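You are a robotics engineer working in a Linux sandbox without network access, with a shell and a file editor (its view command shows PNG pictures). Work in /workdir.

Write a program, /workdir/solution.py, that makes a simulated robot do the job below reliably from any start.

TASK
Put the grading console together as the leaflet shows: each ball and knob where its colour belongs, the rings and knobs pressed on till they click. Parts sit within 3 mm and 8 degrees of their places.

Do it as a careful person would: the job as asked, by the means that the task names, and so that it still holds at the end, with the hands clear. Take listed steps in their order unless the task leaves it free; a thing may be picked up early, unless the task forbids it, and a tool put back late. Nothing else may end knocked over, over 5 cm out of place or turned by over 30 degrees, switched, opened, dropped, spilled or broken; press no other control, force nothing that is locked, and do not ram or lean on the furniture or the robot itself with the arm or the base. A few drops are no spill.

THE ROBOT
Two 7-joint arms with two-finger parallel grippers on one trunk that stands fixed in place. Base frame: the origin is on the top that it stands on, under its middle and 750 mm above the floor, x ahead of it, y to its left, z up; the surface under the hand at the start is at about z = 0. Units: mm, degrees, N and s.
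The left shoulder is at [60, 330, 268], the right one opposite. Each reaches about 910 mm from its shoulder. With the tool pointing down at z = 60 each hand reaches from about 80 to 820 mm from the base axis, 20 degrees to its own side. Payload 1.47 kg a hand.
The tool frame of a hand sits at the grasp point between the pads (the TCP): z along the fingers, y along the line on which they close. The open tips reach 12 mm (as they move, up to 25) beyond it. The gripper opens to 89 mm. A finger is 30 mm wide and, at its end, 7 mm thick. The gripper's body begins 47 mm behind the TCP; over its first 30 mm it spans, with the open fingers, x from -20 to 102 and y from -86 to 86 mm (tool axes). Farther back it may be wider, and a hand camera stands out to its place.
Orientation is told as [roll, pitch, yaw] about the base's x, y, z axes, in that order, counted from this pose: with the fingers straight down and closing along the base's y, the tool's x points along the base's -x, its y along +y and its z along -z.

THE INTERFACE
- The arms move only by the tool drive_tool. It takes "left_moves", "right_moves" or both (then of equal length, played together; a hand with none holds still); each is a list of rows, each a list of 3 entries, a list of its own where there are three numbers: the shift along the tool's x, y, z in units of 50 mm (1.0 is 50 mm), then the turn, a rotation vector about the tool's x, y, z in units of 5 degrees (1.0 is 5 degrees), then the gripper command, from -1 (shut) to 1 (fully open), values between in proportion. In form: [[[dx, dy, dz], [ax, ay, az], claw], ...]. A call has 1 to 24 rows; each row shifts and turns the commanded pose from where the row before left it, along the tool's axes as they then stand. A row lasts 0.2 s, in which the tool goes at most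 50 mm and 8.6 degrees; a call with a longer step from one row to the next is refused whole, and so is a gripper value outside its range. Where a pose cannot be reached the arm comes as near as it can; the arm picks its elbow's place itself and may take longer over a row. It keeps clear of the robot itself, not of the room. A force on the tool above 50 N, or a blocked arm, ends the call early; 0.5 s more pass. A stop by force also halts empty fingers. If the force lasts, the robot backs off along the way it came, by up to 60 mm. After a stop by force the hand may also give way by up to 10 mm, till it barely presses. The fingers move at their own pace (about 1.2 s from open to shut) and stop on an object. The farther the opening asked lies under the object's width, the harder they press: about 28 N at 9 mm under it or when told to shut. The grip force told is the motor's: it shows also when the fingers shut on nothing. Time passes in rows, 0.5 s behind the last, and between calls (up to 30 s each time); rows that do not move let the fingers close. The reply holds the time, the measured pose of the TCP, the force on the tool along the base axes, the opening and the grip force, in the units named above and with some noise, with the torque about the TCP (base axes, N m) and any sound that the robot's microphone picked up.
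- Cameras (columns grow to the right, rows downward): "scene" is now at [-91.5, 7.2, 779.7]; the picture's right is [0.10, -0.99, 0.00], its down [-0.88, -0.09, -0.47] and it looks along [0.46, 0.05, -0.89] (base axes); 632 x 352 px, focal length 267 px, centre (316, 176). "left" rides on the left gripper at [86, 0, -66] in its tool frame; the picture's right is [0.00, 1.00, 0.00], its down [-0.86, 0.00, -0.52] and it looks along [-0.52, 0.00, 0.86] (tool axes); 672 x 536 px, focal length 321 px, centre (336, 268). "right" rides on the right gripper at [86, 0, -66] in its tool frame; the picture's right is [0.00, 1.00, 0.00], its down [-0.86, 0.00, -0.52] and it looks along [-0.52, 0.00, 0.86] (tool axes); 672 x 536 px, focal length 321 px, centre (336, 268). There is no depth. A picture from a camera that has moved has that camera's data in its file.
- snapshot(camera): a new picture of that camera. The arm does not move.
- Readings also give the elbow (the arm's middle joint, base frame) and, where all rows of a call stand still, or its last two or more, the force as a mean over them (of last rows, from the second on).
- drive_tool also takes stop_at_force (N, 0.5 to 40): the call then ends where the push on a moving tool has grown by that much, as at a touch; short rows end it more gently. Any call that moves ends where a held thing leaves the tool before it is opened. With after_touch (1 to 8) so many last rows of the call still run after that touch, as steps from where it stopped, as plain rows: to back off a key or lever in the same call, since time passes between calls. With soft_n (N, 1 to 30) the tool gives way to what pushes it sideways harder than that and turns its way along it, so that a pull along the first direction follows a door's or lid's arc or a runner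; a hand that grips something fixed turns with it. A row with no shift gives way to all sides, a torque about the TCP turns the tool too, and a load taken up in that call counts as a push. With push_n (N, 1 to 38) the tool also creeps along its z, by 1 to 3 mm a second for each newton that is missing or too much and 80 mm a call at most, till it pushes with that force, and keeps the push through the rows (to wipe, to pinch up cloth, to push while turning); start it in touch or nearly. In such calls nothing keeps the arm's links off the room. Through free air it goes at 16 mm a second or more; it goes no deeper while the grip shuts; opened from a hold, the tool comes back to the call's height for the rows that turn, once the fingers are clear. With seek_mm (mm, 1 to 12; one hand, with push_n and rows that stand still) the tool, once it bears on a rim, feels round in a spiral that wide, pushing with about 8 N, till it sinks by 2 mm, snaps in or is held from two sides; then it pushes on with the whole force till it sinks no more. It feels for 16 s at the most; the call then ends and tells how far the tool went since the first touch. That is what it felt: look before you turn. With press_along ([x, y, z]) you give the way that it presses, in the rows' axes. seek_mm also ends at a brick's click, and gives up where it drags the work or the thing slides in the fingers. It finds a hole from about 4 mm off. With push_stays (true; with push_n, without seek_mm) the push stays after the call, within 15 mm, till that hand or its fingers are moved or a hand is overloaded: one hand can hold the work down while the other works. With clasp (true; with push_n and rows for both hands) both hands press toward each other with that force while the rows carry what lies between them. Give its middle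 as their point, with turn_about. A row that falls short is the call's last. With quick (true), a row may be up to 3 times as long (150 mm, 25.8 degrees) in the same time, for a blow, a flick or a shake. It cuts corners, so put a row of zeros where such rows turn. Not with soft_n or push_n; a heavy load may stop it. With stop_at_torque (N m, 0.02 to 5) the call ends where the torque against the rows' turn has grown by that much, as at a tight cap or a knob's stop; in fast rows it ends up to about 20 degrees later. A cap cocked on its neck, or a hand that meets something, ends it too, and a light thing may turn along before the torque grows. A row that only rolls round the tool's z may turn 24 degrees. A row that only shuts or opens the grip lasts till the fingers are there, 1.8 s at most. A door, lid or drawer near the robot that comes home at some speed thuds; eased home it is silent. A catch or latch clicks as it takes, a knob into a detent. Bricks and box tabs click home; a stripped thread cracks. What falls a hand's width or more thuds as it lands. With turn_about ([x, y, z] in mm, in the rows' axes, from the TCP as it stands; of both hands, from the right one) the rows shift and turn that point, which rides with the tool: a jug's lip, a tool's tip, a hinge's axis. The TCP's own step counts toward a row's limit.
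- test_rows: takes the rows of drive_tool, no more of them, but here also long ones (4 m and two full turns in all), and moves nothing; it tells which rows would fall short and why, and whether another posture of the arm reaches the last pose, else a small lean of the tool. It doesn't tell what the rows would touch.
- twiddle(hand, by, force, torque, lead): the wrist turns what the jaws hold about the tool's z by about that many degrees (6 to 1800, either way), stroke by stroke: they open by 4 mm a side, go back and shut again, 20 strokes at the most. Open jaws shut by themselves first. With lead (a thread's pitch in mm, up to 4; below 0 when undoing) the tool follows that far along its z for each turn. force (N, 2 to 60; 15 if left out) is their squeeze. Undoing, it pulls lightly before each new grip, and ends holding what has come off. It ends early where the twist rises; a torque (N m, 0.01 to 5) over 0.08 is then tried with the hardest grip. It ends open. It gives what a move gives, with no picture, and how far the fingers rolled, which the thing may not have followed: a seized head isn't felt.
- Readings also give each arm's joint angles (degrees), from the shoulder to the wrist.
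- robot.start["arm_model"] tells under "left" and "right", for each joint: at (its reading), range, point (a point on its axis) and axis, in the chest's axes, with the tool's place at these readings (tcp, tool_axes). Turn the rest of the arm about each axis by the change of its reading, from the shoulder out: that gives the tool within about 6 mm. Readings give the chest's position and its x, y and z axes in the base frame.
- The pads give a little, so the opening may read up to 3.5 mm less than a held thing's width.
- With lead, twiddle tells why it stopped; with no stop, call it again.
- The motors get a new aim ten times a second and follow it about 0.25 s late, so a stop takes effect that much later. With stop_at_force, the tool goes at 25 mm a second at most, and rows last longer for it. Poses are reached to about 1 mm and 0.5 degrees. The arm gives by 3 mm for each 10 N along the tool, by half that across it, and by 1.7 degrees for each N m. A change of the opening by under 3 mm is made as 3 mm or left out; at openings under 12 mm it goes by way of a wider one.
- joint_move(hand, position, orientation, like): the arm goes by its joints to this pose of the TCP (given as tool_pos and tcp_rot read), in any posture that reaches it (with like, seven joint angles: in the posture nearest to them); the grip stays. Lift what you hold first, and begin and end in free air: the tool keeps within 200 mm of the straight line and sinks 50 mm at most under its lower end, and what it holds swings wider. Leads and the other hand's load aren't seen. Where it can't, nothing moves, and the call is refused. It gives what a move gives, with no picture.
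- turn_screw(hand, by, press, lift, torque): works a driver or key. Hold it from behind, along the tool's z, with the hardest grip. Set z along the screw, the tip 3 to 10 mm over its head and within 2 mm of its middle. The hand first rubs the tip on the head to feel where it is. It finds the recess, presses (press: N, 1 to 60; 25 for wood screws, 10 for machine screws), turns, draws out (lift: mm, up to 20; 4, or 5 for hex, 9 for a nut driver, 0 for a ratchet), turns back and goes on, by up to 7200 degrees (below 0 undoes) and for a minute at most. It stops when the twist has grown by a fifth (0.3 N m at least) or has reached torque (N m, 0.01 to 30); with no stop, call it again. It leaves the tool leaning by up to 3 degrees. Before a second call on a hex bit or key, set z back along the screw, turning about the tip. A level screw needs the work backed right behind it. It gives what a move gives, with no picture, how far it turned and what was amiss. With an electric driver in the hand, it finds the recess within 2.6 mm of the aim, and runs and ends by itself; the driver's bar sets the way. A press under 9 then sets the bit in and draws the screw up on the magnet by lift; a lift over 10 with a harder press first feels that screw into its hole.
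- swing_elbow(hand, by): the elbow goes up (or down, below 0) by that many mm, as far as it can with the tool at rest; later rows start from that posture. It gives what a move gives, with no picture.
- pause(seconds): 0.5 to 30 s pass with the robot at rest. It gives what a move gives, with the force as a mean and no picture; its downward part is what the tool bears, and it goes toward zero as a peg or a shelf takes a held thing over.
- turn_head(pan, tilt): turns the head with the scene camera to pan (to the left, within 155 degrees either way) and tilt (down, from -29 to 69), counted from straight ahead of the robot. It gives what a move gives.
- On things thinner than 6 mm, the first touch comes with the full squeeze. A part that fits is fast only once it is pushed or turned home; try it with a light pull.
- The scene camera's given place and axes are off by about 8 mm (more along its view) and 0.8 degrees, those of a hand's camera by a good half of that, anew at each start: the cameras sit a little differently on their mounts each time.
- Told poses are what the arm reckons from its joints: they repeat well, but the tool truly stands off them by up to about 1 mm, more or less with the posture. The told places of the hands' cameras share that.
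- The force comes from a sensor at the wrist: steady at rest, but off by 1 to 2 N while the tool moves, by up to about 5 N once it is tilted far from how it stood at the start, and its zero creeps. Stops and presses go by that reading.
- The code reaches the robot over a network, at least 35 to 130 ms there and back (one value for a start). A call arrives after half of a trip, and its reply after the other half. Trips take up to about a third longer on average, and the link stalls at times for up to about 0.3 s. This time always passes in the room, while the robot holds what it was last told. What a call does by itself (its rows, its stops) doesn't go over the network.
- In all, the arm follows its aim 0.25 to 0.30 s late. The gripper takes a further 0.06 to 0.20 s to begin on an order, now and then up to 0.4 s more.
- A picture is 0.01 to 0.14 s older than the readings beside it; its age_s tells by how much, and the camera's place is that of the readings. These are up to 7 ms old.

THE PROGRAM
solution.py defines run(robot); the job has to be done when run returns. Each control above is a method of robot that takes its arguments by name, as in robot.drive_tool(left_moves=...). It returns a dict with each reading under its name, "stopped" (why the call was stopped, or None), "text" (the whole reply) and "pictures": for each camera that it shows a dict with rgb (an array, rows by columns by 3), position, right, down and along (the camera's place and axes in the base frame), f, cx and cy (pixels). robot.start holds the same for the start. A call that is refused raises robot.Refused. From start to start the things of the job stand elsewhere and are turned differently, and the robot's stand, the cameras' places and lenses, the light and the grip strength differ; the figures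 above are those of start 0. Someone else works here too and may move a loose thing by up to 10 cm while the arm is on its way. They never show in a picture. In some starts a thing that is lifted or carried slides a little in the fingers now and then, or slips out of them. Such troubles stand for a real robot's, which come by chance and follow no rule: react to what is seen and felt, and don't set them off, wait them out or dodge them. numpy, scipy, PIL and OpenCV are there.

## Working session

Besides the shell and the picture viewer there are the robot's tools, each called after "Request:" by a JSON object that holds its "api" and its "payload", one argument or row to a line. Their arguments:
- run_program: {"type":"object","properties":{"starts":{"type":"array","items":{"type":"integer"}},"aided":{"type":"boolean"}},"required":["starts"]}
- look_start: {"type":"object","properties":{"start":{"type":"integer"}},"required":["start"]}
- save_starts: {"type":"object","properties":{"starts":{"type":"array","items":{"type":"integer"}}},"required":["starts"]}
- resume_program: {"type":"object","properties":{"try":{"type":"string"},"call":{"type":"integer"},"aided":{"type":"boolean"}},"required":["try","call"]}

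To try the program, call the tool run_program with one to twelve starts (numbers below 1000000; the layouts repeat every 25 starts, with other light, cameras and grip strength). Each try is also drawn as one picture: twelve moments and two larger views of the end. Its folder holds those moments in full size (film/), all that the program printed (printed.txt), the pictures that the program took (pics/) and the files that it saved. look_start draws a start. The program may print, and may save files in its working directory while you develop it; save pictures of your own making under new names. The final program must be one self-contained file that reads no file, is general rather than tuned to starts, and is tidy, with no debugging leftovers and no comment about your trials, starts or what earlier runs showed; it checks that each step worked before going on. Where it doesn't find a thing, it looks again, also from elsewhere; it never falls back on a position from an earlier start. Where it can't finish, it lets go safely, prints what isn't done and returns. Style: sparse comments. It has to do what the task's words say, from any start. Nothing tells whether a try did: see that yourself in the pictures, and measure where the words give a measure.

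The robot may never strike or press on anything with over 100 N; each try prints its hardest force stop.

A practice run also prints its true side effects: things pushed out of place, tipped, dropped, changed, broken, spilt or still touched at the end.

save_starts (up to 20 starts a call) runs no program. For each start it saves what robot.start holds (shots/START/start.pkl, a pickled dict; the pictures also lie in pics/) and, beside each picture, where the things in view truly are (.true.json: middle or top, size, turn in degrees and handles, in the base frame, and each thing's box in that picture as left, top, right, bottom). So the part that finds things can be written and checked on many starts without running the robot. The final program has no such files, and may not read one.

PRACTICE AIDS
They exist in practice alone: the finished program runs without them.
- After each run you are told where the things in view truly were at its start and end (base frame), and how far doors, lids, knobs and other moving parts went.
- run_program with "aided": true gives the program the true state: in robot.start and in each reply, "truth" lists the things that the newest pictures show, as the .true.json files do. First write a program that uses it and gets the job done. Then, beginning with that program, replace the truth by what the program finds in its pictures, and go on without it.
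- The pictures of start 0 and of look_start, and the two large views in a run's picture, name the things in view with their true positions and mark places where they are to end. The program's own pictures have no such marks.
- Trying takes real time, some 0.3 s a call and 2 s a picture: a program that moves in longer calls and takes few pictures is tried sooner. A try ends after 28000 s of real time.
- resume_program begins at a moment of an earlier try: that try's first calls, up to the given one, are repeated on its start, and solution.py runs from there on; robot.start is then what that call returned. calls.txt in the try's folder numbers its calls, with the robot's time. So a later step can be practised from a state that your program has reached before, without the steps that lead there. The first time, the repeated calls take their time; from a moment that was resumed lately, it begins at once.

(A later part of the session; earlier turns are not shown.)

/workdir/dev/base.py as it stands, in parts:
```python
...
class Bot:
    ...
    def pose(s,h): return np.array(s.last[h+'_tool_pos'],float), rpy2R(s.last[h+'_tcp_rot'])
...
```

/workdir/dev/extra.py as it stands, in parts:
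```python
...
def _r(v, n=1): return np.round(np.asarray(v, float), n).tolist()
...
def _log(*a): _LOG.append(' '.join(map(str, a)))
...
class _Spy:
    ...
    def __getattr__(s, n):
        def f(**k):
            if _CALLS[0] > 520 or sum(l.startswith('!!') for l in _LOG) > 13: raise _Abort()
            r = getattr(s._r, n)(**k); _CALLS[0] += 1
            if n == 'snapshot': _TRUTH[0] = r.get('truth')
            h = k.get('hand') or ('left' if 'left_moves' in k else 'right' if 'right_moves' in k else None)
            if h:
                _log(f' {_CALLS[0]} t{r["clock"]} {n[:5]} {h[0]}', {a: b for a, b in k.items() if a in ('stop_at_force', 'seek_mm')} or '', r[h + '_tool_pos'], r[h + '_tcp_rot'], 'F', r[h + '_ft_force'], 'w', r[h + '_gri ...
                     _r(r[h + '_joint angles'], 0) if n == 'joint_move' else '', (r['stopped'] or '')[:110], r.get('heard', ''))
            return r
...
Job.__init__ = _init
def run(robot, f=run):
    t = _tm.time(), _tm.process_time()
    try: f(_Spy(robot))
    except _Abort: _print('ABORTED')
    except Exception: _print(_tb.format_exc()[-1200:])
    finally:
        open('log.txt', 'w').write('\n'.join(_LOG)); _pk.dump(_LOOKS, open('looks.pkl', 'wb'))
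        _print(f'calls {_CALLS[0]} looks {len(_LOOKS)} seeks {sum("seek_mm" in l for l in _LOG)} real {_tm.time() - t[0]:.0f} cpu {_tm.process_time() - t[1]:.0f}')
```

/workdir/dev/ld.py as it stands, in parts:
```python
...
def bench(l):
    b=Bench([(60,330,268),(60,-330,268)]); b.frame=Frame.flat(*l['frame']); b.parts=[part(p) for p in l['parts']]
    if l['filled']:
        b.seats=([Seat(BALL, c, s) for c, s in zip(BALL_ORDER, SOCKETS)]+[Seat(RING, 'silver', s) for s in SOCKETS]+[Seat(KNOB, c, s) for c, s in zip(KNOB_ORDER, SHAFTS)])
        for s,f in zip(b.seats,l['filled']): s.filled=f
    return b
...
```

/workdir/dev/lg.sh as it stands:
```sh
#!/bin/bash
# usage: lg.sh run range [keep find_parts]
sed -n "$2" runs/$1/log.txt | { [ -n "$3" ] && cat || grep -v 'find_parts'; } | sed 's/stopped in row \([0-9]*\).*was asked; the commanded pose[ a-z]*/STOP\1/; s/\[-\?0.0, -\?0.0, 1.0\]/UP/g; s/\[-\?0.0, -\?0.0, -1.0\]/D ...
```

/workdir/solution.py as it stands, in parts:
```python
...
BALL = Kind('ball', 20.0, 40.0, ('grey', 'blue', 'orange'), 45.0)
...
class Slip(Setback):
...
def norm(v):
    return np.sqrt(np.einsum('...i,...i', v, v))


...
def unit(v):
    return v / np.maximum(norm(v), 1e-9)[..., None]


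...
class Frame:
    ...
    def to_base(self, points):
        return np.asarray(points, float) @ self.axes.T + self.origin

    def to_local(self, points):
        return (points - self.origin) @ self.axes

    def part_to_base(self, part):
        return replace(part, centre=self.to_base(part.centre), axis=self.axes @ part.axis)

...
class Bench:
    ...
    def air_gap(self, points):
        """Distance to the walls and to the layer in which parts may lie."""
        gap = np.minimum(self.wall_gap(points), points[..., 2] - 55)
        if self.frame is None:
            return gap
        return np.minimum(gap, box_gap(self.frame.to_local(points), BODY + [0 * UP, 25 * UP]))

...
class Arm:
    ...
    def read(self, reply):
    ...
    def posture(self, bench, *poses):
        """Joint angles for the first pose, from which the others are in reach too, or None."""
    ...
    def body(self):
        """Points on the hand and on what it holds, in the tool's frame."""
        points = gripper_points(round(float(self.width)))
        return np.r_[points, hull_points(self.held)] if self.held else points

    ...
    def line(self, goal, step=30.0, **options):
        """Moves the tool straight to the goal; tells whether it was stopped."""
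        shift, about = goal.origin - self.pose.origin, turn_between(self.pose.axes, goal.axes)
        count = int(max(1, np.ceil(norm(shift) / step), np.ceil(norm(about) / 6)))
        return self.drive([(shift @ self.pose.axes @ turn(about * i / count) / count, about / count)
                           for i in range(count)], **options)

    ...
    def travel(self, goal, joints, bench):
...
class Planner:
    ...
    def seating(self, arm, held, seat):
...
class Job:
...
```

Request:
{"api": "run_program", "payload": {
  "starts": [219,221,303,309,315,317,323,320,313,306,324,301],
  "aided": true
}}

```text
start 219: the program ran to its end; ended at 453 s after 245 calls; force stops 0; side effects: none; picture: runs/012_start219/film.png
truly, at the start (base frame, mm): blue trackball middle [329.0, 189.0, 31.0], turned 14.0 degrees; grey trackball middle [259.0, 197.0, 31.0], turned -46.0 degrees; orange trackball middle [260.0, 308.0, 31.0], turned -124.0 degrees; trackball ring middle [210.0, -357.0, 15.0], turned -46.0 degrees; trackball ring middle [406.0, -369.0, 14.0], turned 145.0 degrees; trackball ring middle [126.0, -222.0, 6.0], turned -134.0 degrees; red encoder knob middle [132.0, 2.0, 10.0], turned -45.0 degrees; green encoder knob middle [488.0, 40.0, 21.0], turned 107.0 degrees; blue encoder knob middle [238.0, -216.0, 21.0], turned -69.0 degrees; yellow encoder knob middle [404.0, -230.0, 21.0], turned 1.0 degrees; white encoder knob middle [139.0, -124.0, 10.0], turned -103.0 degrees; grading console body middle [360.0, -20.0, 36.0], turned -90.0 degrees; grading console leaflet middle [616.0, -20.0, 144.0], turned -90.0 degrees; grading console kit board middle [455.0, -20.0, 8.0], turned -90.0 degrees
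truly, at the end (base frame, mm): blue trackball middle [330.0, 89.0, 45.0], turned -15.0 degrees; grey trackball middle [330.0, -20.0, 45.0], turned -76.0 degrees; orange trackball middle [331.0, -128.0, 45.0], turned -64.0 degrees; trackball ring middle [330.0, -128.0, 53.0], turned 117.0 degrees; trackball ring middle [330.0, 88.0, 53.0], turned 82.0 degrees; trackball ring middle [330.0, -20.0, 53.0], turned -59.0 degrees; red encoder knob middle [403.0, 108.0, 60.0], turned 0.0 degrees; green encoder knob middle [403.0, 44.0, 60.0], turned 122.0 degrees; blue encoder knob middle [403.0, -20.0, 60.0], turned -54.0 degrees; yellow encoder knob middle [403.0, -84.0, 60.0], turned 76.0 degrees; white encoder knob middle [403.0, -148.0, 60.0], turned 76.0 degrees
[245] The console is put together.
calls 245 looks 47 seeks 1 real 1337 cpu 73

start 221: the program ran to its end; ended at 440 s after 248 calls; force stops 0; side effects: none; picture: runs/012_start221/film.png
truly, at the start (base frame, mm): grey trackball middle [370.0, 505.0, 31.0], turned 135.0 degrees; orange trackball middle [464.0, 476.0, 31.0], turned -115.0 degrees; trackball ring middle [117.0, -21.0, 6.0], turned 47.0 degrees; trackball ring middle [270.0, -127.0, 17.0], turned 41.0 degrees; trackball ring middle [396.0, -169.0, 14.0], turned 174.0 degrees; red encoder knob middle [131.0, 97.0, 10.0], turned 153.0 degrees; blue encoder knob middle [244.0, 235.0, 21.0], turned -56.0 degrees; yellow encoder knob middle [229.0, 22.0, 21.0], turned 128.0 degrees; white encoder knob middle [471.0, 143.0, 21.0], turned 83.0 degrees; grading console leaflet middle [616.0, 180.0, 144.0], turned -90.0 degrees; grading console body middle [360.0, 180.0, 36.0], turned -90.0 degrees; grading console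 kit board middle [455.0, 180.0, 8.0], turned -90.0 degrees
truly, at the end (base frame, mm): blue trackball middle [330.0, 288.0, 45.0], turned 39.0 degrees; grey trackball middle [330.0, 180.0, 45.0], turned 90.0 degrees; orange trackball middle [330.0, 72.0, 45.0], turned -159.0 degrees; trackball ring middle [330.0, 180.0, 53.0], turned -178.0 degrees; trackball ring middle [330.0, 288.0, 53.0], turned 56.0 degrees; trackball ring middle [330.0, 72.0, 53.0], turned -170.0 degrees; red encoder knob middle [403.0, 308.0, 60.0], turned -128.0 degrees; green encoder knob middle [403.0, 244.0, 60.0], turned -60.0 degrees; blue encoder knob middle [403.0, 180.0, 60.0], turned 125.0 degrees; yellow encoder knob middle [403.0, 116.0, 60.0], turned 159.0 degrees; white encoder knob middle [403.0, 52.0, 60.0], turned 83.0 degrees
truly, parts that move: tripod pan bar turns from -30 (shut) to 30 (open) degrees: 0 at the start, 0 to 0 on the way, 0 at the end
[248] The console is put together.
calls 248 looks 50 seeks 0 real 1285 cpu 83

start 303: the program ran to its end; ended at 438 s after 243 calls; force stops 0; side effects: none; picture: runs/012_start303/film.png
truly, at the start (base frame, mm): blue trackball middle [363.0, 291.0, 31.0], turned -103.0 degrees; grey trackball middle [202.0, 411.0, 31.0], turned -59.0 degrees; orange trackball middle [312.0, 409.0, 31.0], turned -65.0 degrees; trackball ring middle [131.0, -162.0, 6.0], turned -139.0 degrees; trackball ring middle [414.0, -283.0, 12.0], turned 22.0 degrees; trackball ring middle [464.0, -188.0, 17.0], turned 120.0 degrees; red encoder knob middle [242.0, 143.0, 21.0], turned -28.0 degrees; green encoder knob middle [506.0, 378.0, 21.0], turned 20.0 degrees; blue encoder knob middle [340.0, -257.0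, 21.0], turned -114.0 degrees; yellow encoder knob middle [129.0, -37.0, 10.0], turned 138.0 degrees; white encoder knob middle [177.0, -34.0, 10.0], turned -63.0 degrees; grading console body middle [360.0, 80.0, 36.0], turned -90.0 degrees; grading console leaflet middle [616.0, 80.0, 144.0], turned -90.0 degrees; grading console kit board middle [455.0, 80.0, 8.0], turned -90.0 degrees
truly, at the end (base frame, mm): blue trackball middle [330.0, 188.0, 45.0], turned -88.0 degrees; grey trackball middle [330.0, 80.0, 45.0], turned -119.0 degrees; orange trackball middle [330.0, -28.0, 45.0], turned -140.0 degrees; trackball ring middle [330.0, -28.0, 53.0], turned -167.0 degrees; trackball ring middle [330.0, 80.0, 53.0], turned -68.0 degrees; trackball ring middle [330.0, 188.0, 53.0], turned 150.0 degrees; red encoder knob middle [403.0, 208.0, 60.0], turned 140.0 degrees; green encoder knob middle [403.0, 144.0, 60.0], turned -10.0 degrees; blue encoder knob middle [403.0, 80.0, 60.0], turned -79.0 degrees; yellow encoder knob middle [403.0, 16.0, 60.0], turned 108.0 degrees; white encoder knob middle [403.0, -48.0, 60.0], turned 116.0 degrees
[243] The console is put together.
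calls 243 looks 47 seeks 0 real 1264 cpu 80

start 309: the program ran to its end; ended at 439 s after 246 calls; force stops 0; side effects: none; picture: runs/012_start309/film.png
truly, at the start (base frame, mm): blue trackball middle [207.0, 290.0, 31.0], turned 9.0 degrees; grey trackball middle [361.0, 407.0, 31.0], turned 162.0 degrees; orange trackball middle [201.0, 402.0, 31.0], turned 102.0 degrees; trackball ring middle [143.0, -191.0, 6.0], turned -82.0 degrees; trackball ring middle [280.0, -277.0, 12.0], turned -31.0 degrees; trackball ring middle [354.0, -163.0, 17.0], turned -157.0 degrees; red encoder knob middle [248.0, 172.0, 21.0], turned 102.0 degrees; green encoder knob middle [393.0, 306.0, 21.0], turned 147.0 degrees; blue encoder knob middle [386.0, -228.0, 21.0], turned -65.0 degrees; yellow encoder knob middle [167.0, 13.0, 10.0], turned 71.0 degrees; white encoder knob middle [242.0, -106.0, 21.0], turned -25.0 degrees; grading console body middle [360.0, 80.0, 36.0], turned -90.0 degrees; grading console leaflet middle [616.0, 80.0, 144.0], turned -90.0 degrees; grading console kit board middle [455.0, 80.0, 8.0], turned -90.0 degrees
truly, at the end (base frame, mm): blue trackball middle [330.0, 188.0, 45.0], turned 28.0 degrees; grey trackball middle [330.0, 80.0, 45.0], turned 102.0 degrees; orange trackball middle [330.0, -28.0, 45.0], turned -107.0 degrees; trackball ring middle [330.0, -28.0, 53.0], turned 22.0 degrees; trackball ring middle [330.0, 80.0, 53.0], turned -136.0 degrees; trackball ring middle [330.0, 188.0, 53.0], turned -157.0 degrees; red encoder knob middle [403.0, 208.0, 60.0], turned 104.0 degrees; green encoder knob middle [403.0, 144.0, 60.0], turned 133.0 degrees; blue encoder knob middle [403.0, 80.0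, 60.0], turned -34.0 degrees; yellow encoder knob middle [403.0, 16.0, 60.0], turned 102.0 degrees; white encoder knob middle [403.0, -48.0, 60.0], turned -24.0 degrees
[246] The console is put together.
calls 246 looks 47 seeks 0 real 1307 cpu 68

start 315: the program ran to its end; ended at 460 s after 253 calls; force stops 0; side effects: none; picture: runs/012_start315/film.png
truly, at the start (base frame, mm): blue trackball middle [230.0, 257.0, 31.0], turned -157.0 degrees; grey trackball middle [294.0, 317.0, 31.0], turned -161.0 degrees; orange trackball middle [491.0, 310.0, 31.0], turned 9.0 degrees; trackball ring middle [173.0, -147.0, 12.0], turned -92.0 degrees; trackball ring middle [356.0, -376.0, 13.0], turned -23.0 degrees; trackball ring middle [452.0, -337.0, 17.0], turned 127.0 degrees; red encoder knob middle [287.0, -336.0, 21.0], turned 170.0 degrees; green encoder knob middle [447.0, 210.0, 21.0], turned -17.0 degrees; blue encoder knob middle [158.0, 62.0, 10.0], turned 124.0 degrees; yellow encoder knob middle [231.0, -248.0, 21.0], turned -117.0 degrees; white encoder knob middle [180.0, 1.0, 10.0], turned 23.0 degrees; grading console leaflet middle [616.0, -20.0, 144.0], turned -90.0 degrees; grading console body middle [360.0, -20.0, 36.0], turned -90.0 degrees; grading console kit board middle [455.0, -20.0, 8.0], turned -90.0 degrees
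truly, at the end (base frame, mm): blue trackball middle [330.0, 88.0, 45.0], turned -143.0 degrees; grey trackball middle [330.0, -20.0, 45.0], turned 139.0 degrees; orange trackball middle [330.0, -128.0, 45.0], turned -41.0 degrees; trackball ring middle [330.0, -128.0, 53.0], turned -123.0 degrees; trackball ring middle [330.0, -20.0, 53.0], turned 35.0 degrees; trackball ring middle [330.0, 88.0, 53.0], turned 66.0 degrees; red encoder knob middle [403.0, 108.0, 60.0], turned -161.0 degrees; green encoder knob middle [403.0, 44.0, 60.0], turned 83.0 degrees; blue encoder knob middle [403.0, -20.0, 60.0], turned 154.0 degrees; yellow encoder knob middle [403.0, -84.0, 60.0], turned -86.0 degrees; white encoder knob middle [403.0, -148.0, 60.0], turned -159.0 degrees
[166] green knob at y = 64 on the console: the fingers did not close on it
[253] The console is put together.
calls 253 looks 48 seeks 0 real 1376 cpu 87

start 317: the program ran to its end; ended at 443 s after 241 calls; force stops 0; side effects: none; picture: runs/012_start317/film.png
truly, at the start (base frame, mm): blue trackball middle [319.0, 189.0, 31.0], turned -2.0 degrees; grey trackball middle [454.0, 291.0, 31.0], turned 178.0 degrees; orange trackball middle [197.0, 160.0, 31.0], turned -166.0 degrees; trackball ring middle [227.0, -296.0, 17.0], turned -122.0 degrees; trackball ring middle [170.0, -122.0, 11.0], turned 162.0 degrees; trackball ring middle [368.0, -337.0, 17.0], turned 73.0 degrees; red encoder knob middle [230.0, -372.0, 10.0], turned -4.0 degrees; green encoder knob middle [313.0, 254.0, 21.0], turned -85.0 degrees; blue encoder knob middle [161.0, -223.0, 10.0], turned 168.0 degrees; yellow encoder knob middle [238.0, -100.0, 21.0], turned 42.0 degrees; white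 encoder knob middle [179.0, 8.0, 10.0], turned -64.0 degrees; grading console leaflet middle [616.0, -20.0, 144.0], turned -90.0 degrees; grading console body middle [360.0, -20.0, 36.0], turned -90.0 degrees; grading console kit board middle [455.0, -20.0, 8.0], turned -90.0 degrees
truly, at the end (base frame, mm): blue trackball middle [330.0, 88.0, 45.0], turned -123.0 degrees; grey trackball middle [330.0, -20.0, 45.0], turned -108.0 degrees; orange trackball middle [330.0, -128.0, 45.0], turned -166.0 degrees; trackball ring middle [330.0, -128.0, 53.0], turned 27.0 degrees; trackball ring middle [330.0, -20.0, 53.0], turned 162.0 degrees; trackball ring middle [330.0, 88.0, 53.0], turned 118.0 degrees; red encoder knob middle [403.0, 108.0, 60.0], turned 86.0 degrees; green encoder knob middle [403.0, 44.0, 60.0], turned -85.0 degrees; blue encoder knob middle [403.0, -20.0, 60.0], turned 167.0 degrees; yellow encoder knob middle [403.0, -84.0, 60.0], turned 31.0 degrees; white encoder knob middle [403.0, -148.0, 60.0], turned 115.0 degrees
[241] The console is put together.
calls 241 looks 46 seeks 0 real 1249 cpu 77

start 323: the program ran to its end; ended at 440 s after 242 calls; force stops 0; side effects: none; picture: runs/012_start323/film.png
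truly, at the start (base frame, mm): blue trackball middle [346.0, 190.0, 31.0], turned 42.0 degrees; grey trackball middle [435.0, 310.0, 31.0], turned 1.0 degrees; orange trackball middle [277.0, 294.0, 31.0], turned -179.0 degrees; trackball ring middle [364.0, -253.0, 17.0], turned 173.0 degrees; trackball ring middle [227.0, -380.0, 12.0], turned 88.0 degrees; trackball ring middle [58.0, -140.0, 6.0], turned 61.0 degrees; red encoder knob middle [181.0, -177.0, 10.0], turned 45.0 degrees; green encoder knob middle [223.0, 171.0, 21.0], turned 93.0 degrees; blue encoder knob middle [136.0, 25.0, 10.0], turned -34.0 degrees; yellow encoder knob middle [156.0, -110.0, 10.0], turned -95.0 degrees; white encoder knob middle [196.0, -43.0, 21.0], turned -89.0 degrees; grading console leaflet middle [616.0, -20.0, 144.0], turned -90.0 degrees; grading console body middle [360.0, -20.0, 36.0], turned -90.0 degrees; grading console kit board middle [455.0, -20.0, 8.0], turned -90.0 degrees
truly, at the end (base frame, mm): blue trackball middle [330.0, 88.0, 45.0], turned -78.0 degrees; grey trackball middle [330.0, -20.0, 45.0], turned 79.0 degrees; orange trackball middle [330.0, -128.0, 45.0], turned 136.0 degrees; trackball ring middle [330.0, 88.0, 53.0], turned -142.0 degrees; trackball ring middle [330.0, -20.0, 53.0], turned 163.0 degrees; trackball ring middle [330.0, -128.0, 53.0], turned 15.0 degrees; red encoder knob middle [403.0, 108.0, 60.0], turned 46.0 degrees; green encoder knob middle [403.0, 44.0, 60.0], turned 78.0 degrees; blue encoder knob middle [403.0, -20.0, 60.0], turned -109.0 degrees; yellow encoder knob middle [403.0, -84.0, 60.0], turned -126.0 degrees; white encoder knob middle [403.0, -148.0, 60.0], turned -121.0 degrees
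[242] The console is put together.
calls 242 looks 46 seeks 1 real 1317 cpu 88

start 320: the program ran to its end; ended at 586 s after 329 calls; force stops 0; side effects: none; picture: runs/012_start320/film.png
truly, at the start (base frame, mm): blue trackball middle [453.0, 475.0, 31.0], turned -170.0 degrees; grey trackball middle [292.0, 514.0, 31.0], turned 116.0 degrees; trackball ring middle [259.0, -59.0, 17.0], turned 63.0 degrees; trackball ring middle [425.0, -216.0, 6.0], turned 6.0 degrees; trackball ring middle [431.0, -40.0, 17.0], turned 10.0 degrees; red encoder knob middle [184.0, 139.0, 10.0], turned 66.0 degrees; green encoder knob middle [371.0, 517.0, 21.0], turned -152.0 degrees; blue encoder knob middle [341.0, -156.0, 21.0], turned -73.0 degrees; yellow encoder knob middle [176.0, -110.0, 11.0], turned -92.0 degrees; white encoder knob middle [168.0, -30.0, 11.0], turned 96.0 degrees; grading console body middle [360.0, 180.0, 36.0], turned -90.0 degrees; grading console leaflet middle [616.0, 180.0, 144.0], turned -90.0 degrees; grading console kit board middle [455.0, 180.0, 8.0], turned -90.0 degrees
truly, at the end (base frame, mm): blue trackball middle [330.0, 288.0, 45.0], turned 101.0 degrees; grey trackball middle [330.0, 180.0, 45.0], turned 57.0 degrees; orange trackball middle [330.0, 72.0, 45.0], turned 122.0 degrees; trackball ring middle [330.0, 180.0, 53.0], turned 46.0 degrees; trackball ring middle [330.0, 72.0, 53.0], turned -78.0 degrees; trackball ring middle [330.0, 288.0, 53.0], turned -46.0 degrees; red encoder knob middle [403.0, 308.0, 60.0], turned 82.0 degrees; green encoder knob middle [403.0, 244.0, 60.0], turned 161.0 degrees; blue encoder knob middle [403.0, 180.0, 60.0], turned -13.0 degrees; yellow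 encoder knob middle [403.0, 116.0, 60.0], turned -14.0 degrees; white encoder knob middle [403.0, 52.0, 60.0], turned 163.0 degrees
[85] silver ring at y = 108 on the console: it slipped out of the fingers
[114] silver ring at y = 0 on the console: it slipped out of the fingers
[146] silver ring at y = -108 on the console: it slipped out of the fingers
[329] The console is put together.
calls 329 looks 67 seeks 0 real 1599 cpu 116

start 313: the program ran to its end; ended at 521 s after 291 calls; force stops 0; side effects: none; picture: runs/012_start313/film.png
truly, at the start (base frame, mm): blue trackball middle [457.0, 288.0, 31.0], turned -176.0 degrees; grey trackball middle [460.0, 406.0, 31.0], turned 54.0 degrees; orange trackball middle [228.0, 385.0, 31.0], turned -95.0 degrees; trackball ring middle [375.0, -277.0, 12.0], turned -36.0 degrees; trackball ring middle [182.0, -235.0, 13.0], turned 113.0 degrees; trackball ring middle [341.0, -159.0, 17.0], turned -117.0 degrees; red encoder knob middle [145.0, 90.0, 10.0], turned -46.0 degrees; green encoder knob middle [166.0, 222.0, 11.0], turned 79.0 degrees; blue encoder knob middle [140.0, -102.0, 10.0], turned 35.0 degrees; yellow encoder knob middle [249.0, -161.0, 21.0], turned -51.0 degrees; white encoder knob middle [196.0, -35.0, 21.0], turned 47.0 degrees; grading console leaflet middle [616.0, 80.0, 144.0], turned -90.0 degrees; grading console body middle [360.0, 80.0, 36.0], turned -90.0 degrees; grading console kit board middle [455.0, 80.0, 8.0], turned -90.0 degrees
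truly, at the end (base frame, mm): blue trackball middle [330.0, 188.0, 45.0], turned -146.0 degrees; grey trackball middle [330.0, 80.0, 45.0], turned -8.0 degrees; orange trackball middle [330.0, -28.0, 45.0], turned -169.0 degrees; trackball ring middle [330.0, 80.0, 53.0], turned -129.0 degrees; trackball ring middle [330.0, -28.0, 53.0], turned -130.0 degrees; trackball ring middle [330.0, 188.0, 53.0], turned -87.0 degrees; red encoder knob middle [403.0, 208.0, 60.0], turned 59.0 degrees; green encoder knob middle [403.0, 144.0, 60.0], turned 75.0 degrees; blue encoder knob middle [403.0, 80.0, 60.0], turned 17.0 degrees; yellow encoder knob middle [403.0, 16.0, 60.0], turned -36.0 degrees; white encoder knob middle [403.0, -48.0, 60.0], turned 31.0 degrees
[291] The console is put together.
calls 291 looks 59 seeks 0 real 1486 cpu 99

start 306: the program ran to its end; ended at 641 s after 339 calls; force stops 0; side effects: none; picture: runs/012_start306/film.png
truly, at the start (base frame, mm): blue trackball middle [429.0, 307.0, 31.0], turned 91.0 degrees; grey trackball middle [223.0, 407.0, 31.0], turned -36.0 degrees; orange trackball middle [219.0, 244.0, 31.0], turned 46.0 degrees; trackball ring middle [104.0, -36.0, 6.0], turned -30.0 degrees; trackball ring middle [295.0, -206.0, 17.0], turned -82.0 degrees; trackball ring middle [454.0, -275.0, 13.0], turned -54.0 degrees; red encoder knob middle [166.0, 34.0, 11.0], turned 89.0 degrees; green encoder knob middle [494.0, 368.0, 21.0], turned -147.0 degrees; blue encoder knob middle [479.0, 106.0, 21.0], turned 76.0 degrees; yellow encoder knob middle [434.0, -128.0, 21.0], turned -142.0 degrees; white encoder knob middle [148.0, -122.0, 10.0], turned -102.0 degrees; grading console body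 middle [360.0, 80.0, 36.0], turned -90.0 degrees; grading console kit board middle [455.0, 80.0, 8.0], turned -90.0 degrees; grading console leaflet middle [616.0, 80.0, 144.0], turned -90.0 degrees
truly, at the end (base frame, mm): blue trackball middle [330.0, 188.0, 45.0], turned 86.0 degrees; grey trackball middle [330.0, 80.0, 45.0], turned -96.0 degrees; orange trackball middle [330.0, -28.0, 45.0], turned 16.0 degrees; trackball ring middle [330.0, -28.0, 53.0], turned 135.0 degrees; trackball ring middle [330.0, 188.0, 53.0], turned -36.0 degrees; trackball ring middle [330.0, 80.0, 53.0], turned -145.0 degrees; red encoder knob middle [403.0, 208.0, 60.0], turned 26.0 degrees; green encoder knob middle [403.0, 144.0, 60.0], turned -17.0 degrees; blue encoder knob middle [403.0, 80.0, 60.0], turned 74.0 degrees; yellow encoder knob middle [403.0, 16.0, 60.0], turned 160.0 degrees; white encoder knob middle [403.0, -48.0, 60.0], turned -42.0 degrees
[211] green knob at y = 64 on the console: it slipped out of the fingers
[339] The console is put together.
calls 339 looks 72 seeks 0 real 1802 cpu 136

start 324: the program ran to its end; ended at 549 s after 294 calls; force stops 0; side effects: none; picture: runs/012_start324/film.png
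truly, at the start (base frame, mm): blue trackball middle [285.0, 320.0, 31.0], turned -108.0 degrees; grey trackball middle [355.0, 310.0, 31.0], turned -147.0 degrees; orange trackball middle [504.0, 250.0, 31.0], turned -7.0 degrees; trackball ring middle [171.0, -32.0, 12.0], turned -83.0 degrees; trackball ring middle [348.0, -255.0, 17.0], turned -120.0 degrees; trackball ring middle [304.0, -425.0, 6.0], turned -106.0 degrees; red encoder knob middle [475.0, -123.0, 21.0], turned -72.0 degrees; green encoder knob middle [306.0, 228.0, 21.0], turned 67.0 degrees; blue encoder knob middle [165.0, -243.0, 11.0], turned 79.0 degrees; yellow encoder knob middle [257.0, -216.0, 21.0], turned 169.0 degrees; white encoder knob middle [199.0, -190.0, 21.0], turned -36.0 degrees; grading console body middle [360.0, -20.0, 36.0], turned -90.0 degrees; grading console leaflet middle [616.0, -20.0, 144.0], turned -90.0 degrees; grading console kit board middle [455.0, -20.0, 8.0], turned -90.0 degrees
truly, at the end (base frame, mm): blue trackball middle [330.0, 88.0, 45.0], turned -93.0 degrees; grey trackball middle [331.0, -20.0, 45.0], turned 167.0 degrees; orange trackball middle [330.0, -128.0, 45.0], turned -46.0 degrees; trackball ring middle [330.0, 88.0, 53.0], turned 98.0 degrees; trackball ring middle [330.0, -20.0, 53.0], turned -135.0 degrees; trackball ring middle [330.0, -128.0, 53.0], turned -75.0 degrees; red encoder knob middle [403.0, 108.0, 60.0], turned -73.0 degrees; green encoder knob middle [403.0, 44.0, 60.0], turned 68.0 degrees; blue encoder knob middle [403.0, -20.0, 60.0], turned 19.0 degrees; yellow encoder knob middle [403.0, -84.0, 60.0], turned -56.0 degrees; white encoder knob middle [403.0, -148.0, 60.0], turned -51.0 degrees
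[294] The console is put together.
calls 294 looks 62 seeks 0 real 1495 cpu 116

start 301: the program ran to its end; ended at 528 s after 286 calls; force stops 0; side effects: none; picture: runs/012_start301/film.png
truly, at the start (base frame, mm): blue trackball middle [512.0, 253.0, 31.0], turned -166.0 degrees; grey trackball middle [205.0, 200.0, 31.0], turned 59.0 degrees; orange trackball middle [337.0, 184.0, 31.0], turned 1.0 degrees; trackball ring middle [207.0, -337.0, 17.0], turned -109.0 degrees; trackball ring middle [320.0, -352.0, 17.0], turned -113.0 degrees; trackball ring middle [430.0, -323.0, 17.0], turned -112.0 degrees; red encoder knob middle [159.0, -177.0, 11.0], turned -84.0 degrees; green encoder knob middle [304.0, 298.0, 21.0], turned 83.0 degrees; blue encoder knob middle [293.0, -230.0, 21.0], turned 146.0 degrees; yellow encoder knob middle [156.0, -214.0, 10.0], turned 100.0 degrees; white encoder knob middle [154.0, -46.0, 10.0], turned 177.0 degrees; grading console leaflet middle [616.0, -20.0, 144.0], turned -90.0 degrees; grading console body middle [360.0, -20.0, 36.0], turned -90.0 degrees; grading console kit board middle [455.0, -20.0, 8.0], turned -90.0 degrees
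truly, at the end (base frame, mm): blue trackball middle [330.0, 88.0, 45.0], turned -166.0 degrees; grey trackball middle [330.0, -20.0, 45.0], turned 42.0 degrees; orange trackball middle [330.0, -128.0, 45.0], turned 76.0 degrees; trackball ring middle [330.0, -128.0, 53.0], turned -65.0 degrees; trackball ring middle [330.0, 88.0, 53.0], turned -173.0 degrees; trackball ring middle [330.0, -20.0, 53.0], turned -52.0 degrees; red encoder knob middle [403.0, 108.0, 60.0], turned -176.0 degrees; green encoder knob middle [403.0, 44.0, 60.0], turned 54.0 degrees; blue encoder knob middle [403.0, -20.0, 60.0], turned -76.0 degrees; yellow encoder knob middle [403.0, -84.0, 60.0], turned 85.0 degrees; white encoder knob middle [403.0, -148.0, 60.0], turned 147.0 degrees
[286] The console is put together.
calls 286 looks 57 seeks 0 real 1497 cpu 98
```

```bash
cd /workdir; for r in 011_start202 011_start210 012_start320 012_start306; do grep -n 'slipped' runs/$r/log.txt | cut -d: -f1 | while read n; do echo "-- $r"; dev/lg.sh $r "$((n-3)),$((n-1))p" "" 210; dev/lg.sh $r "$((n+1)),$((n+8))p" 1 260 | grep -m1 find_parts; done; done
```

```text
-- 011_start202
  PLAN set_down left cost 15.7 [392.2,366.3,28.3] [-39,-10,0,163,81,63,-150] 35.8 red knob [-8.2,0,16.1] [1,-0,0] s0.68
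 173 t317.7 joint l  [152.6,-5.3,144.4] [-0.2,0.1,66.3] F [0.6,0,-0.4] w 22.0 [71,-17,4,149,1,48,-40]  
 174 t320.5 joint l  [360.3,245.5,128.1] [-0.3,49.1,110.9] F [0.7,0.3,-0.4] w 10.4 [-11,-24,-0,167,69,53,-133] stopped (left hand): the held thing left the tool; the commanded pose is now the measured one 
    find_parts red knob [351.6,213.1,21.9] [0.57,-0.82,0] s0.72 2.8s
-- 011_start210
 84 t154.0 drive r f6 [393.5,-234,34.5] [0.1,-0.3,90] F [0.2,0.4,-0.1] w 73.9   
 85 t155.5 drive r  [393.7,-233.9,34.8] [0,-0.3,90] F [0.3,0.6,0.5] w 58.2   
 86 t157.0 drive r  [394.1,-234.1,111.8] [-0.1,-0.4,90] F [-0.1,0.3,-0.3] w 46.1  stopped in row 5 (right hand): the held thing left the tool; the commanded pose is now the measured one 
    find_parts yellow knob [404.7,-168.6,20.5] UP s0.76 | silver ring [376.9,-324.7,12.8] [-0.01,-0.21,0.98] s0.74 | silver ring [393.9,-234.9,16.5] UP s0.70 | white knob [325.4,-184.3,20.5] UP s0.60 1.9s
-- 011_start210
 154 t277.9 drive r  [124.6,-5.9,122.3] [-0.1,0,-179.9] F [0,0.2,0.2] w 22.1   
  PLAN deliver right cost 6.2 [354,159.1,81.3] [59,25,0,101,0,54,-121] 32.8 red knob [1.1,0,20.5] DN s0.76
 155 t280.4 joint r  [185.1,65.6,139.3] [-0.4,-0.1,-120.7] F [0,0.3,-0.1] w 9.9 [76,-3,-4,136,0,47,13] stopped (right hand): the held thing left the tool; the commanded pose is now the measured one thud
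    find_parts green knob [172.7,212.6,20.5] UP s0.79 | blue knob [180.7,-145,20.5] UP s0.72 | red knob [177.4,63.7,20.5] UP s0.66 2.3s
-- 011_start210
 244 t433.8 drive r  [325.8,-185,122.5] [0,-0.3,-15.4] F [0.2,-0.3,-0.9] w 17.9   
  PLAN deliver right cost 3.0 [352,-96.9,81.9] [39,-9,0,146,-0,43,-141] 32.8 white knob [-0.1,0,21.1] [-0.01,0,-1] s0.52
 245 t434.5 joint r  [325.8,-185,122.2] [0,-0.2,-15.4] F [0.2,-0.1,-0.5] w 9.9 [30,-24,-1,159,-1,45,-135] stopped (right hand): the held thing left the tool; the commanded pose is now the measured one 
-- 012_start320
 83 t155.9 drive l f6 [259.1,-58.9,33.5] [-0.3,0,-15] F [0.1,-0.2,-0.3] w 74.0   
 84 t157.4 drive l  [259.1,-59.1,33.9] [-0.4,-0.1,-15] F [0.2,-0.4,0.1] w 57.2   
 85 t158.7 drive l  [258.2,-59,98.5] [-0.4,-0.1,-15] F [0.3,0.3,0] w 46.0  stopped in row 5 (left hand): the held thing left the tool; the commanded pose is now the measured one 
    find_parts silver ring [430.3,-40.2,16.5] UP s0.74 1.7s
-- 012_start320
 112 t203.2 drive l f6 [425.9,-216.6,23.8] [0.1,0,-45.1] F [0.1,-0.3,-0.2] w 74.0   
 113 t204.6 drive l  [425.8,-216.5,23.7] [0.1,0,-45.1] F [-0.1,-0.3,-0.1] w 58.0   
 114 t206.4 drive l  [426.3,-216.1,116.3] [-0.3,0,-45] F [0.3,-0.1,0.2] w 46.0  stopped in row 5 (left hand): the held thing left the tool; the commanded pose is now the measured one thud
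    find_parts yellow knob [175.8,-109.9,10.9] [-1,0.05,0] s0.84 | silver ring [427.5,-215,5.5] UP s0.76 | blue knob [340.7,-155.3,20.5] UP s0.75 | silver ring [258.5,-58.4,16.5] UP s0.73 2.8s
-- 012_start320
 145 t264.5 drive r  [427.2,-213.8,116.4] [0.2,-0.5,30.4] F [-0.6,-0.2,-0.7] w 58.4   
  PLAN deliver right cost 4.9 [329.1,73.2,72.7] [56,11,0,123,0,45,161] 69.0 silver ring [0.6,-0,18.9] [-0.01,0,-1] s0.71
 146 t266.1 joint r  [356.6,32.5,118.2] [0.2,-0.1,68.1] F [-4.1,2.9,-0.3] w 45.6 [49,8,2,126,0,45,162] stopped (right hand): the held thing left the tool; the commanded pose is now the measured one 
    find_parts yellow knob [175.3,-109.8,10.9] [-1,0.03,0] s0.85 | white knob [167.6,-29.3,10.9] [-0.99,-0.11,0] s0.81 | silver ring [388.8,-20.2,16.5] UP s0.76 | red knob [184.3,138.9,9.5] UP s0.69 | blue knob [340.4,-155.8,20.5] UP s0.68 4.2s
-- 012_start306
 210 t411.5 drive l  [493.5,367.5,121.3] [-0.1,-0.1,-30.3] F [0.6,0.4,0] w 21.9   
  PLAN deliver left cost 5.4 [401.8,145,80.6] [28,-6,0,143,-0,43,-151] 32.8 green knob [0,0,19.8] DN s0.72
 211 t415.3 joint l  [466.5,253.1,122.1] [0.1,0,176.8] F [0.7,-0.1,0] w 10.5 [0,-2,10,138,1,44,7] stopped (left hand): the held thing left the tool; the commanded pose is now the measured one 
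    find_parts blue knob [478.6,106.3,20.5] UP s0.77 | green knob [469.8,233.9,21.9] [0.15,-0.99,0] s0.67 | grey ball [270.8,345.8,31] UP s0.37 3.0s
```

```bash
cd /workdir; n=$(grep -n 'slipped' runs/012_start306/log.txt | cut -d: -f1); dev/lg.sh 012_start306 "$((n)),$((n+75))p" 1 200 | grep -v ' drive '
```

```text
!! green knob at y = 64 on the console: it slipped out of the fingers
  PLAN look_at left cost 3.0 [459.2,253.1,229.7] [11,-14,0,132,-1,59,12] 0.0 
 213 t418.6 joint l  [459.2,253.5,229.7] [0.1,3.1,-179.9] F [0.8,0.2,0.3] w 10.5 [11,-14,0,132,-0,59,11]  
 214 LOOK find
    find_parts blue knob [478.6,106.3,20.5] UP s0.77 | green knob [469.8,233.9,21.9] [0.15,-0.99,0] s0.67 | grey ball [270.8,345.8,31] UP s0.37 3.0s
  PLAN look_at left cost 3.0 [408.4,233.9,132.6] [16,-22,0,162,-13,23,27] 0.0 
 215 t423.4 joint l  [408.7,234.4,133.1] [0.1,18.1,-179.8] F [0.9,0.6,0.5] w 10.5 [16,-22,0,162,-12,23,27]  
 216 LOOK line_up
    find_parts blue knob [478.5,106.5,20.5] UP s0.77 | green knob [469.6,234.1,21.9] [-0.17,0.99,0] s0.67 2.5s
  PLAN look_at left cost 3.7 [460.4,287.7,144.9] [-7,-6,0,141,40,51,65] 0.0 
 217 t428.0 joint l  [460.2,288.1,145] [-0.4,-30.1,-80] F [0.8,1,0.2] w 10.5 [-6,-5,-1,141,40,51,65]  
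 218 LOOK tell_ends
    bore_contrast 0.755
  PLAN look_at left cost 4.3 [478.8,180.5,144.9] [31,15,0,112,-23,74,-39] 0.0 
 219 t431.1 joint l  [478.5,180,144.9] [0.1,-30.2,99.5] F [0.4,-0.1,0.1] w 10.5 [28,16,3,112,-24,75,-38]  
 220 LOOK tell_ends
    bore_contrast 0.000
  PLAN line_up left cost 35.4 [473.5,234.7,38.6] [13,1,0,136,-0,44,-157] 35.0 green knob [4,0,16.7] [-0,-1,-0] s0.67
 221 t435.6 joint l  [474,235.1,119.7] [-0.2,-0.1,9.8] F [0.5,0.3,0.2] w 10.5 [9,1,4,136,0,44,-157]  
 223 LOOK line_up
    find_parts blue knob [479.6,106.6,20.5] UP s0.74 | green knob [470.2,234.1,21.9] [0.16,-0.99,0] s0.53 2.8s
  PLAN set_down left cost 37.3 [454,464.1,27.2] [-19,-1,0,137,-0,43,-154] 33.0 green knob [3.8,0,16.2] [0,-1,-0] s0.52
 228 t450.8 joint l  [454.2,463,119] [0.2,0.1,45] F [0.6,0.2,0] w 18.9 [-8,-1,-11,137,-0,44,-153]  
 229 LOOK check_grip
    fit_held green knob [3.8,0,16.2] [0,-1,-0] s0.52 -> green knob [3.8,0,16.2] [0,-1,-0] s0.52 0.1s
    find_parts  1.3s
  PLAN look_at left cost 3.0 [457.4,466,229.7] [-19,-7,0,124,1,66,-160] 0.0 
 234 t462.2 joint l  [457.5,465.9,229.2] [0.1,2.8,40.1] F [0.8,0.3,-0.1] w 33.2 [-17,-7,-2,124,1,66,-159]  
 235 LOOK find
    find_parts green knob [452.2,461.6,10.9] [0.7,-0.72,0] s0.68 | white knob [331.3,409,21.9] [-0.02,1,0] s0.40 2.5s
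  PLAN look_at left cost 3.0 [499.3,501,121.6] [-24,21,0,107,5,70,-166] 0.0 
 236 t466.4 joint l  [499.3,501,120.8] [0,18.1,39.9] F [0.7,-0.1,-0.5] w 33.2 [-24,21,0,107,5,70,-166]  
 237 LOOK line_up
    find_parts green knob [452.7,461.8,10.9] [0.7,-0.71,0] s0.77 | grey ball [435.7,355.2,31] UP s0.36 1.9s
  PLAN look_at left cost 4.8 [475.4,438.8,139.8] [-7,8,0,122,-18,64,-43] 0.0 
 238 t471.8 joint l  [475.3,438.9,139.8] [0,-20.1,134.9] F [0.7,0.1,0.2] w 33.2 [-5,8,-3,122,-17,64,-43]  
 239 LOOK tell_ends
    bore_contrast 0.000
  PLAN look_at left cost 4.3 [414.5,500.5,133.9] [-39,-7,0,145,42,47,65] 0.0 
 240 t474.9 joint l  [414.8,500.8,133.8] [0.1,-30.1,-45.3] F [1,0.3,0.2] w 33.2 [-37,-7,-2,145,42,47,65]  
 241 LOOK tell_ends
    bore_contrast 0.529
  PLAN line_up left cost 13.8 [458.3,456.1,27.6] [-18,-1,0,137,-0,43,-63] 37.8 green knob [-8,0,16.7] [1,0,0] s0.77
 242 t479.6 joint l  [458.7,455.8,119.8] [-0.1,0,134.7] F [0.9,0.2,0.4] w 33.2 [-22,-1,4,137,0,43,-63]  
 244 LOOK line_up
    find_parts green knob [452.1,460.8,10.9] [0.72,-0.69,0] s0.72 2.0s
  PLAN set_down left cost 11.6 [443.7,469,29.5] [-48,8,0,142,73,67,-147] 35.8 green knob [-9.1,0,17] [1,-0,0] s0.72
 249 t493.7 joint l  [443.9,469.2,146.5] [-0.3,62.1,134.8] F [0.4,1.7,0.1] w 21.3 [-43,3,-5,143,72,69,-144]  
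 250 t494.7 joint l  [443.8,469.4,121.4] [-0.1,62,134.8] F [0.3,1.8,0.2] w 21.3 [-42,8,-5,142,73,68,-148]  
 251 LOOK check_grip
    fit_held green knob [-9.1,0,17] [1,-0,0] s0.72 -> green knob [-8.8,0.8,17.9] [1,-0,-0] s0.64
    find_parts blue knob [479.7,101.5,20.5] UP s0.78 2.3s
  PLAN look_at left cost 3.0 [403.5,499.9,220.7] [-35,-20,0,140,21,56,-86] 0.0 
 256 t507.0 joint l  [403.5,500.2,220.8] [0,17.8,139.9] F [0.5,0.3,-0.2] w 36.5 [-34,-20,-1,140,20,56,-86]  
 257 LOOK find
    find_parts green knob [447.2,464.2,9.5] UP s0.69 | grey ball [270.3,351.2,31] UP s0.38 2.5s
  PLAN line_up left cost 3.0 [447.2,464.2,29.2] [-19,-2,0,139,-0,44,-64] 37.8 green knob [0,0,19.7] DN s0.69
 258 t511.2 joint l  [447,463.8,120.8] [0.2,-0.1,135] F [1,-0.5,-0.4] w 35.9 [-21,-2,2,138,0,44,-64]  
```

```bash
cd /workdir; cp -r src bak/src_r012; cat dev/build.py; python3 - <<'E'
s=open('/workdir/dev/extra.py').read()
s=s.replace("_CALLS[0] > 520 or sum(l.startswith('!!') for l in _LOG) > 13","_CALLS[0] > 760 or sum(l.startswith('!!') for l in _LOG) > 30")
s=s.replace("def run(robot, f=run):","""_RNG = [None]; _DROPPED = set()
def _deliver(self, seat, f=Job.deliver):
    arm = self.arm
    if _RNG[0] is None: _RNG[0] = np.random.default_rng(int(abs(arm.pose.origin).sum() * 100))
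    rng = _RNG[0]
    if seat not in _DROPPED and seat.kind is not BALL:
        plan = self.planner.seating(arm, arm.held, seat)
        if plan:
            _DROPPED.add(seat)
            if rng.random() < 0.8:
                way = (plan.hover.origin - arm.pose.origin) * [1, 1, 0]
                end = plan.hover.origin - unit(way) * rng.uniform(0, min(130, norm(way))) + rng.normal(0, 8, 3) * [1, 1, 0]
                end[2] = max(plan.hover.origin[2], arm.pose.origin[2])
                a, b = Frame(end - 45 * unit(way), plan.hover.axes), Frame(end, plan.hover.axes)
                q = arm.posture(self.bench, a, b)
                if q is not None and self.bench.air_gap(a.to_base(arm.body())).min() > 10 and self.bench.air_gap(b.to_base(arm.body())).min() > 10:
                    arm.travel(a, q, self.bench)
                    held, arm.held = arm.held, None
                    arm.asked_width = min(89, held.across + 14)
                    arm.line(b, rng.uniform(12, 25))
                    _log('  DROP at', _r(self.bench.frame.to_local(b.origin)))
                    raise Slip(arm.pose.part_to_base(held))
    f(self, seat)
Job.deliver = _deliver
def run(robot, f=run):""")
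open('/workdir/dev/drop.py','w').write(s)
E
python3 dev/build.py dev/drop.py; python3 -c "import ast;ast.parse(open('/workdir/solution.py').read())"
```

```text
import glob,sys
src='\n\n'.join(open(f).read() for f in sorted(glob.glob('/workdir/src/[a-z]_*.py')))
open('/workdir/dev/core.py','w').write(src)
if len(sys.argv)>1:
    extra=''.join('\n\n'+open(f).read() for f in sys.argv[1:] if f!='clean')
    open('/workdir/solution.py','w').write(src+extra)
```

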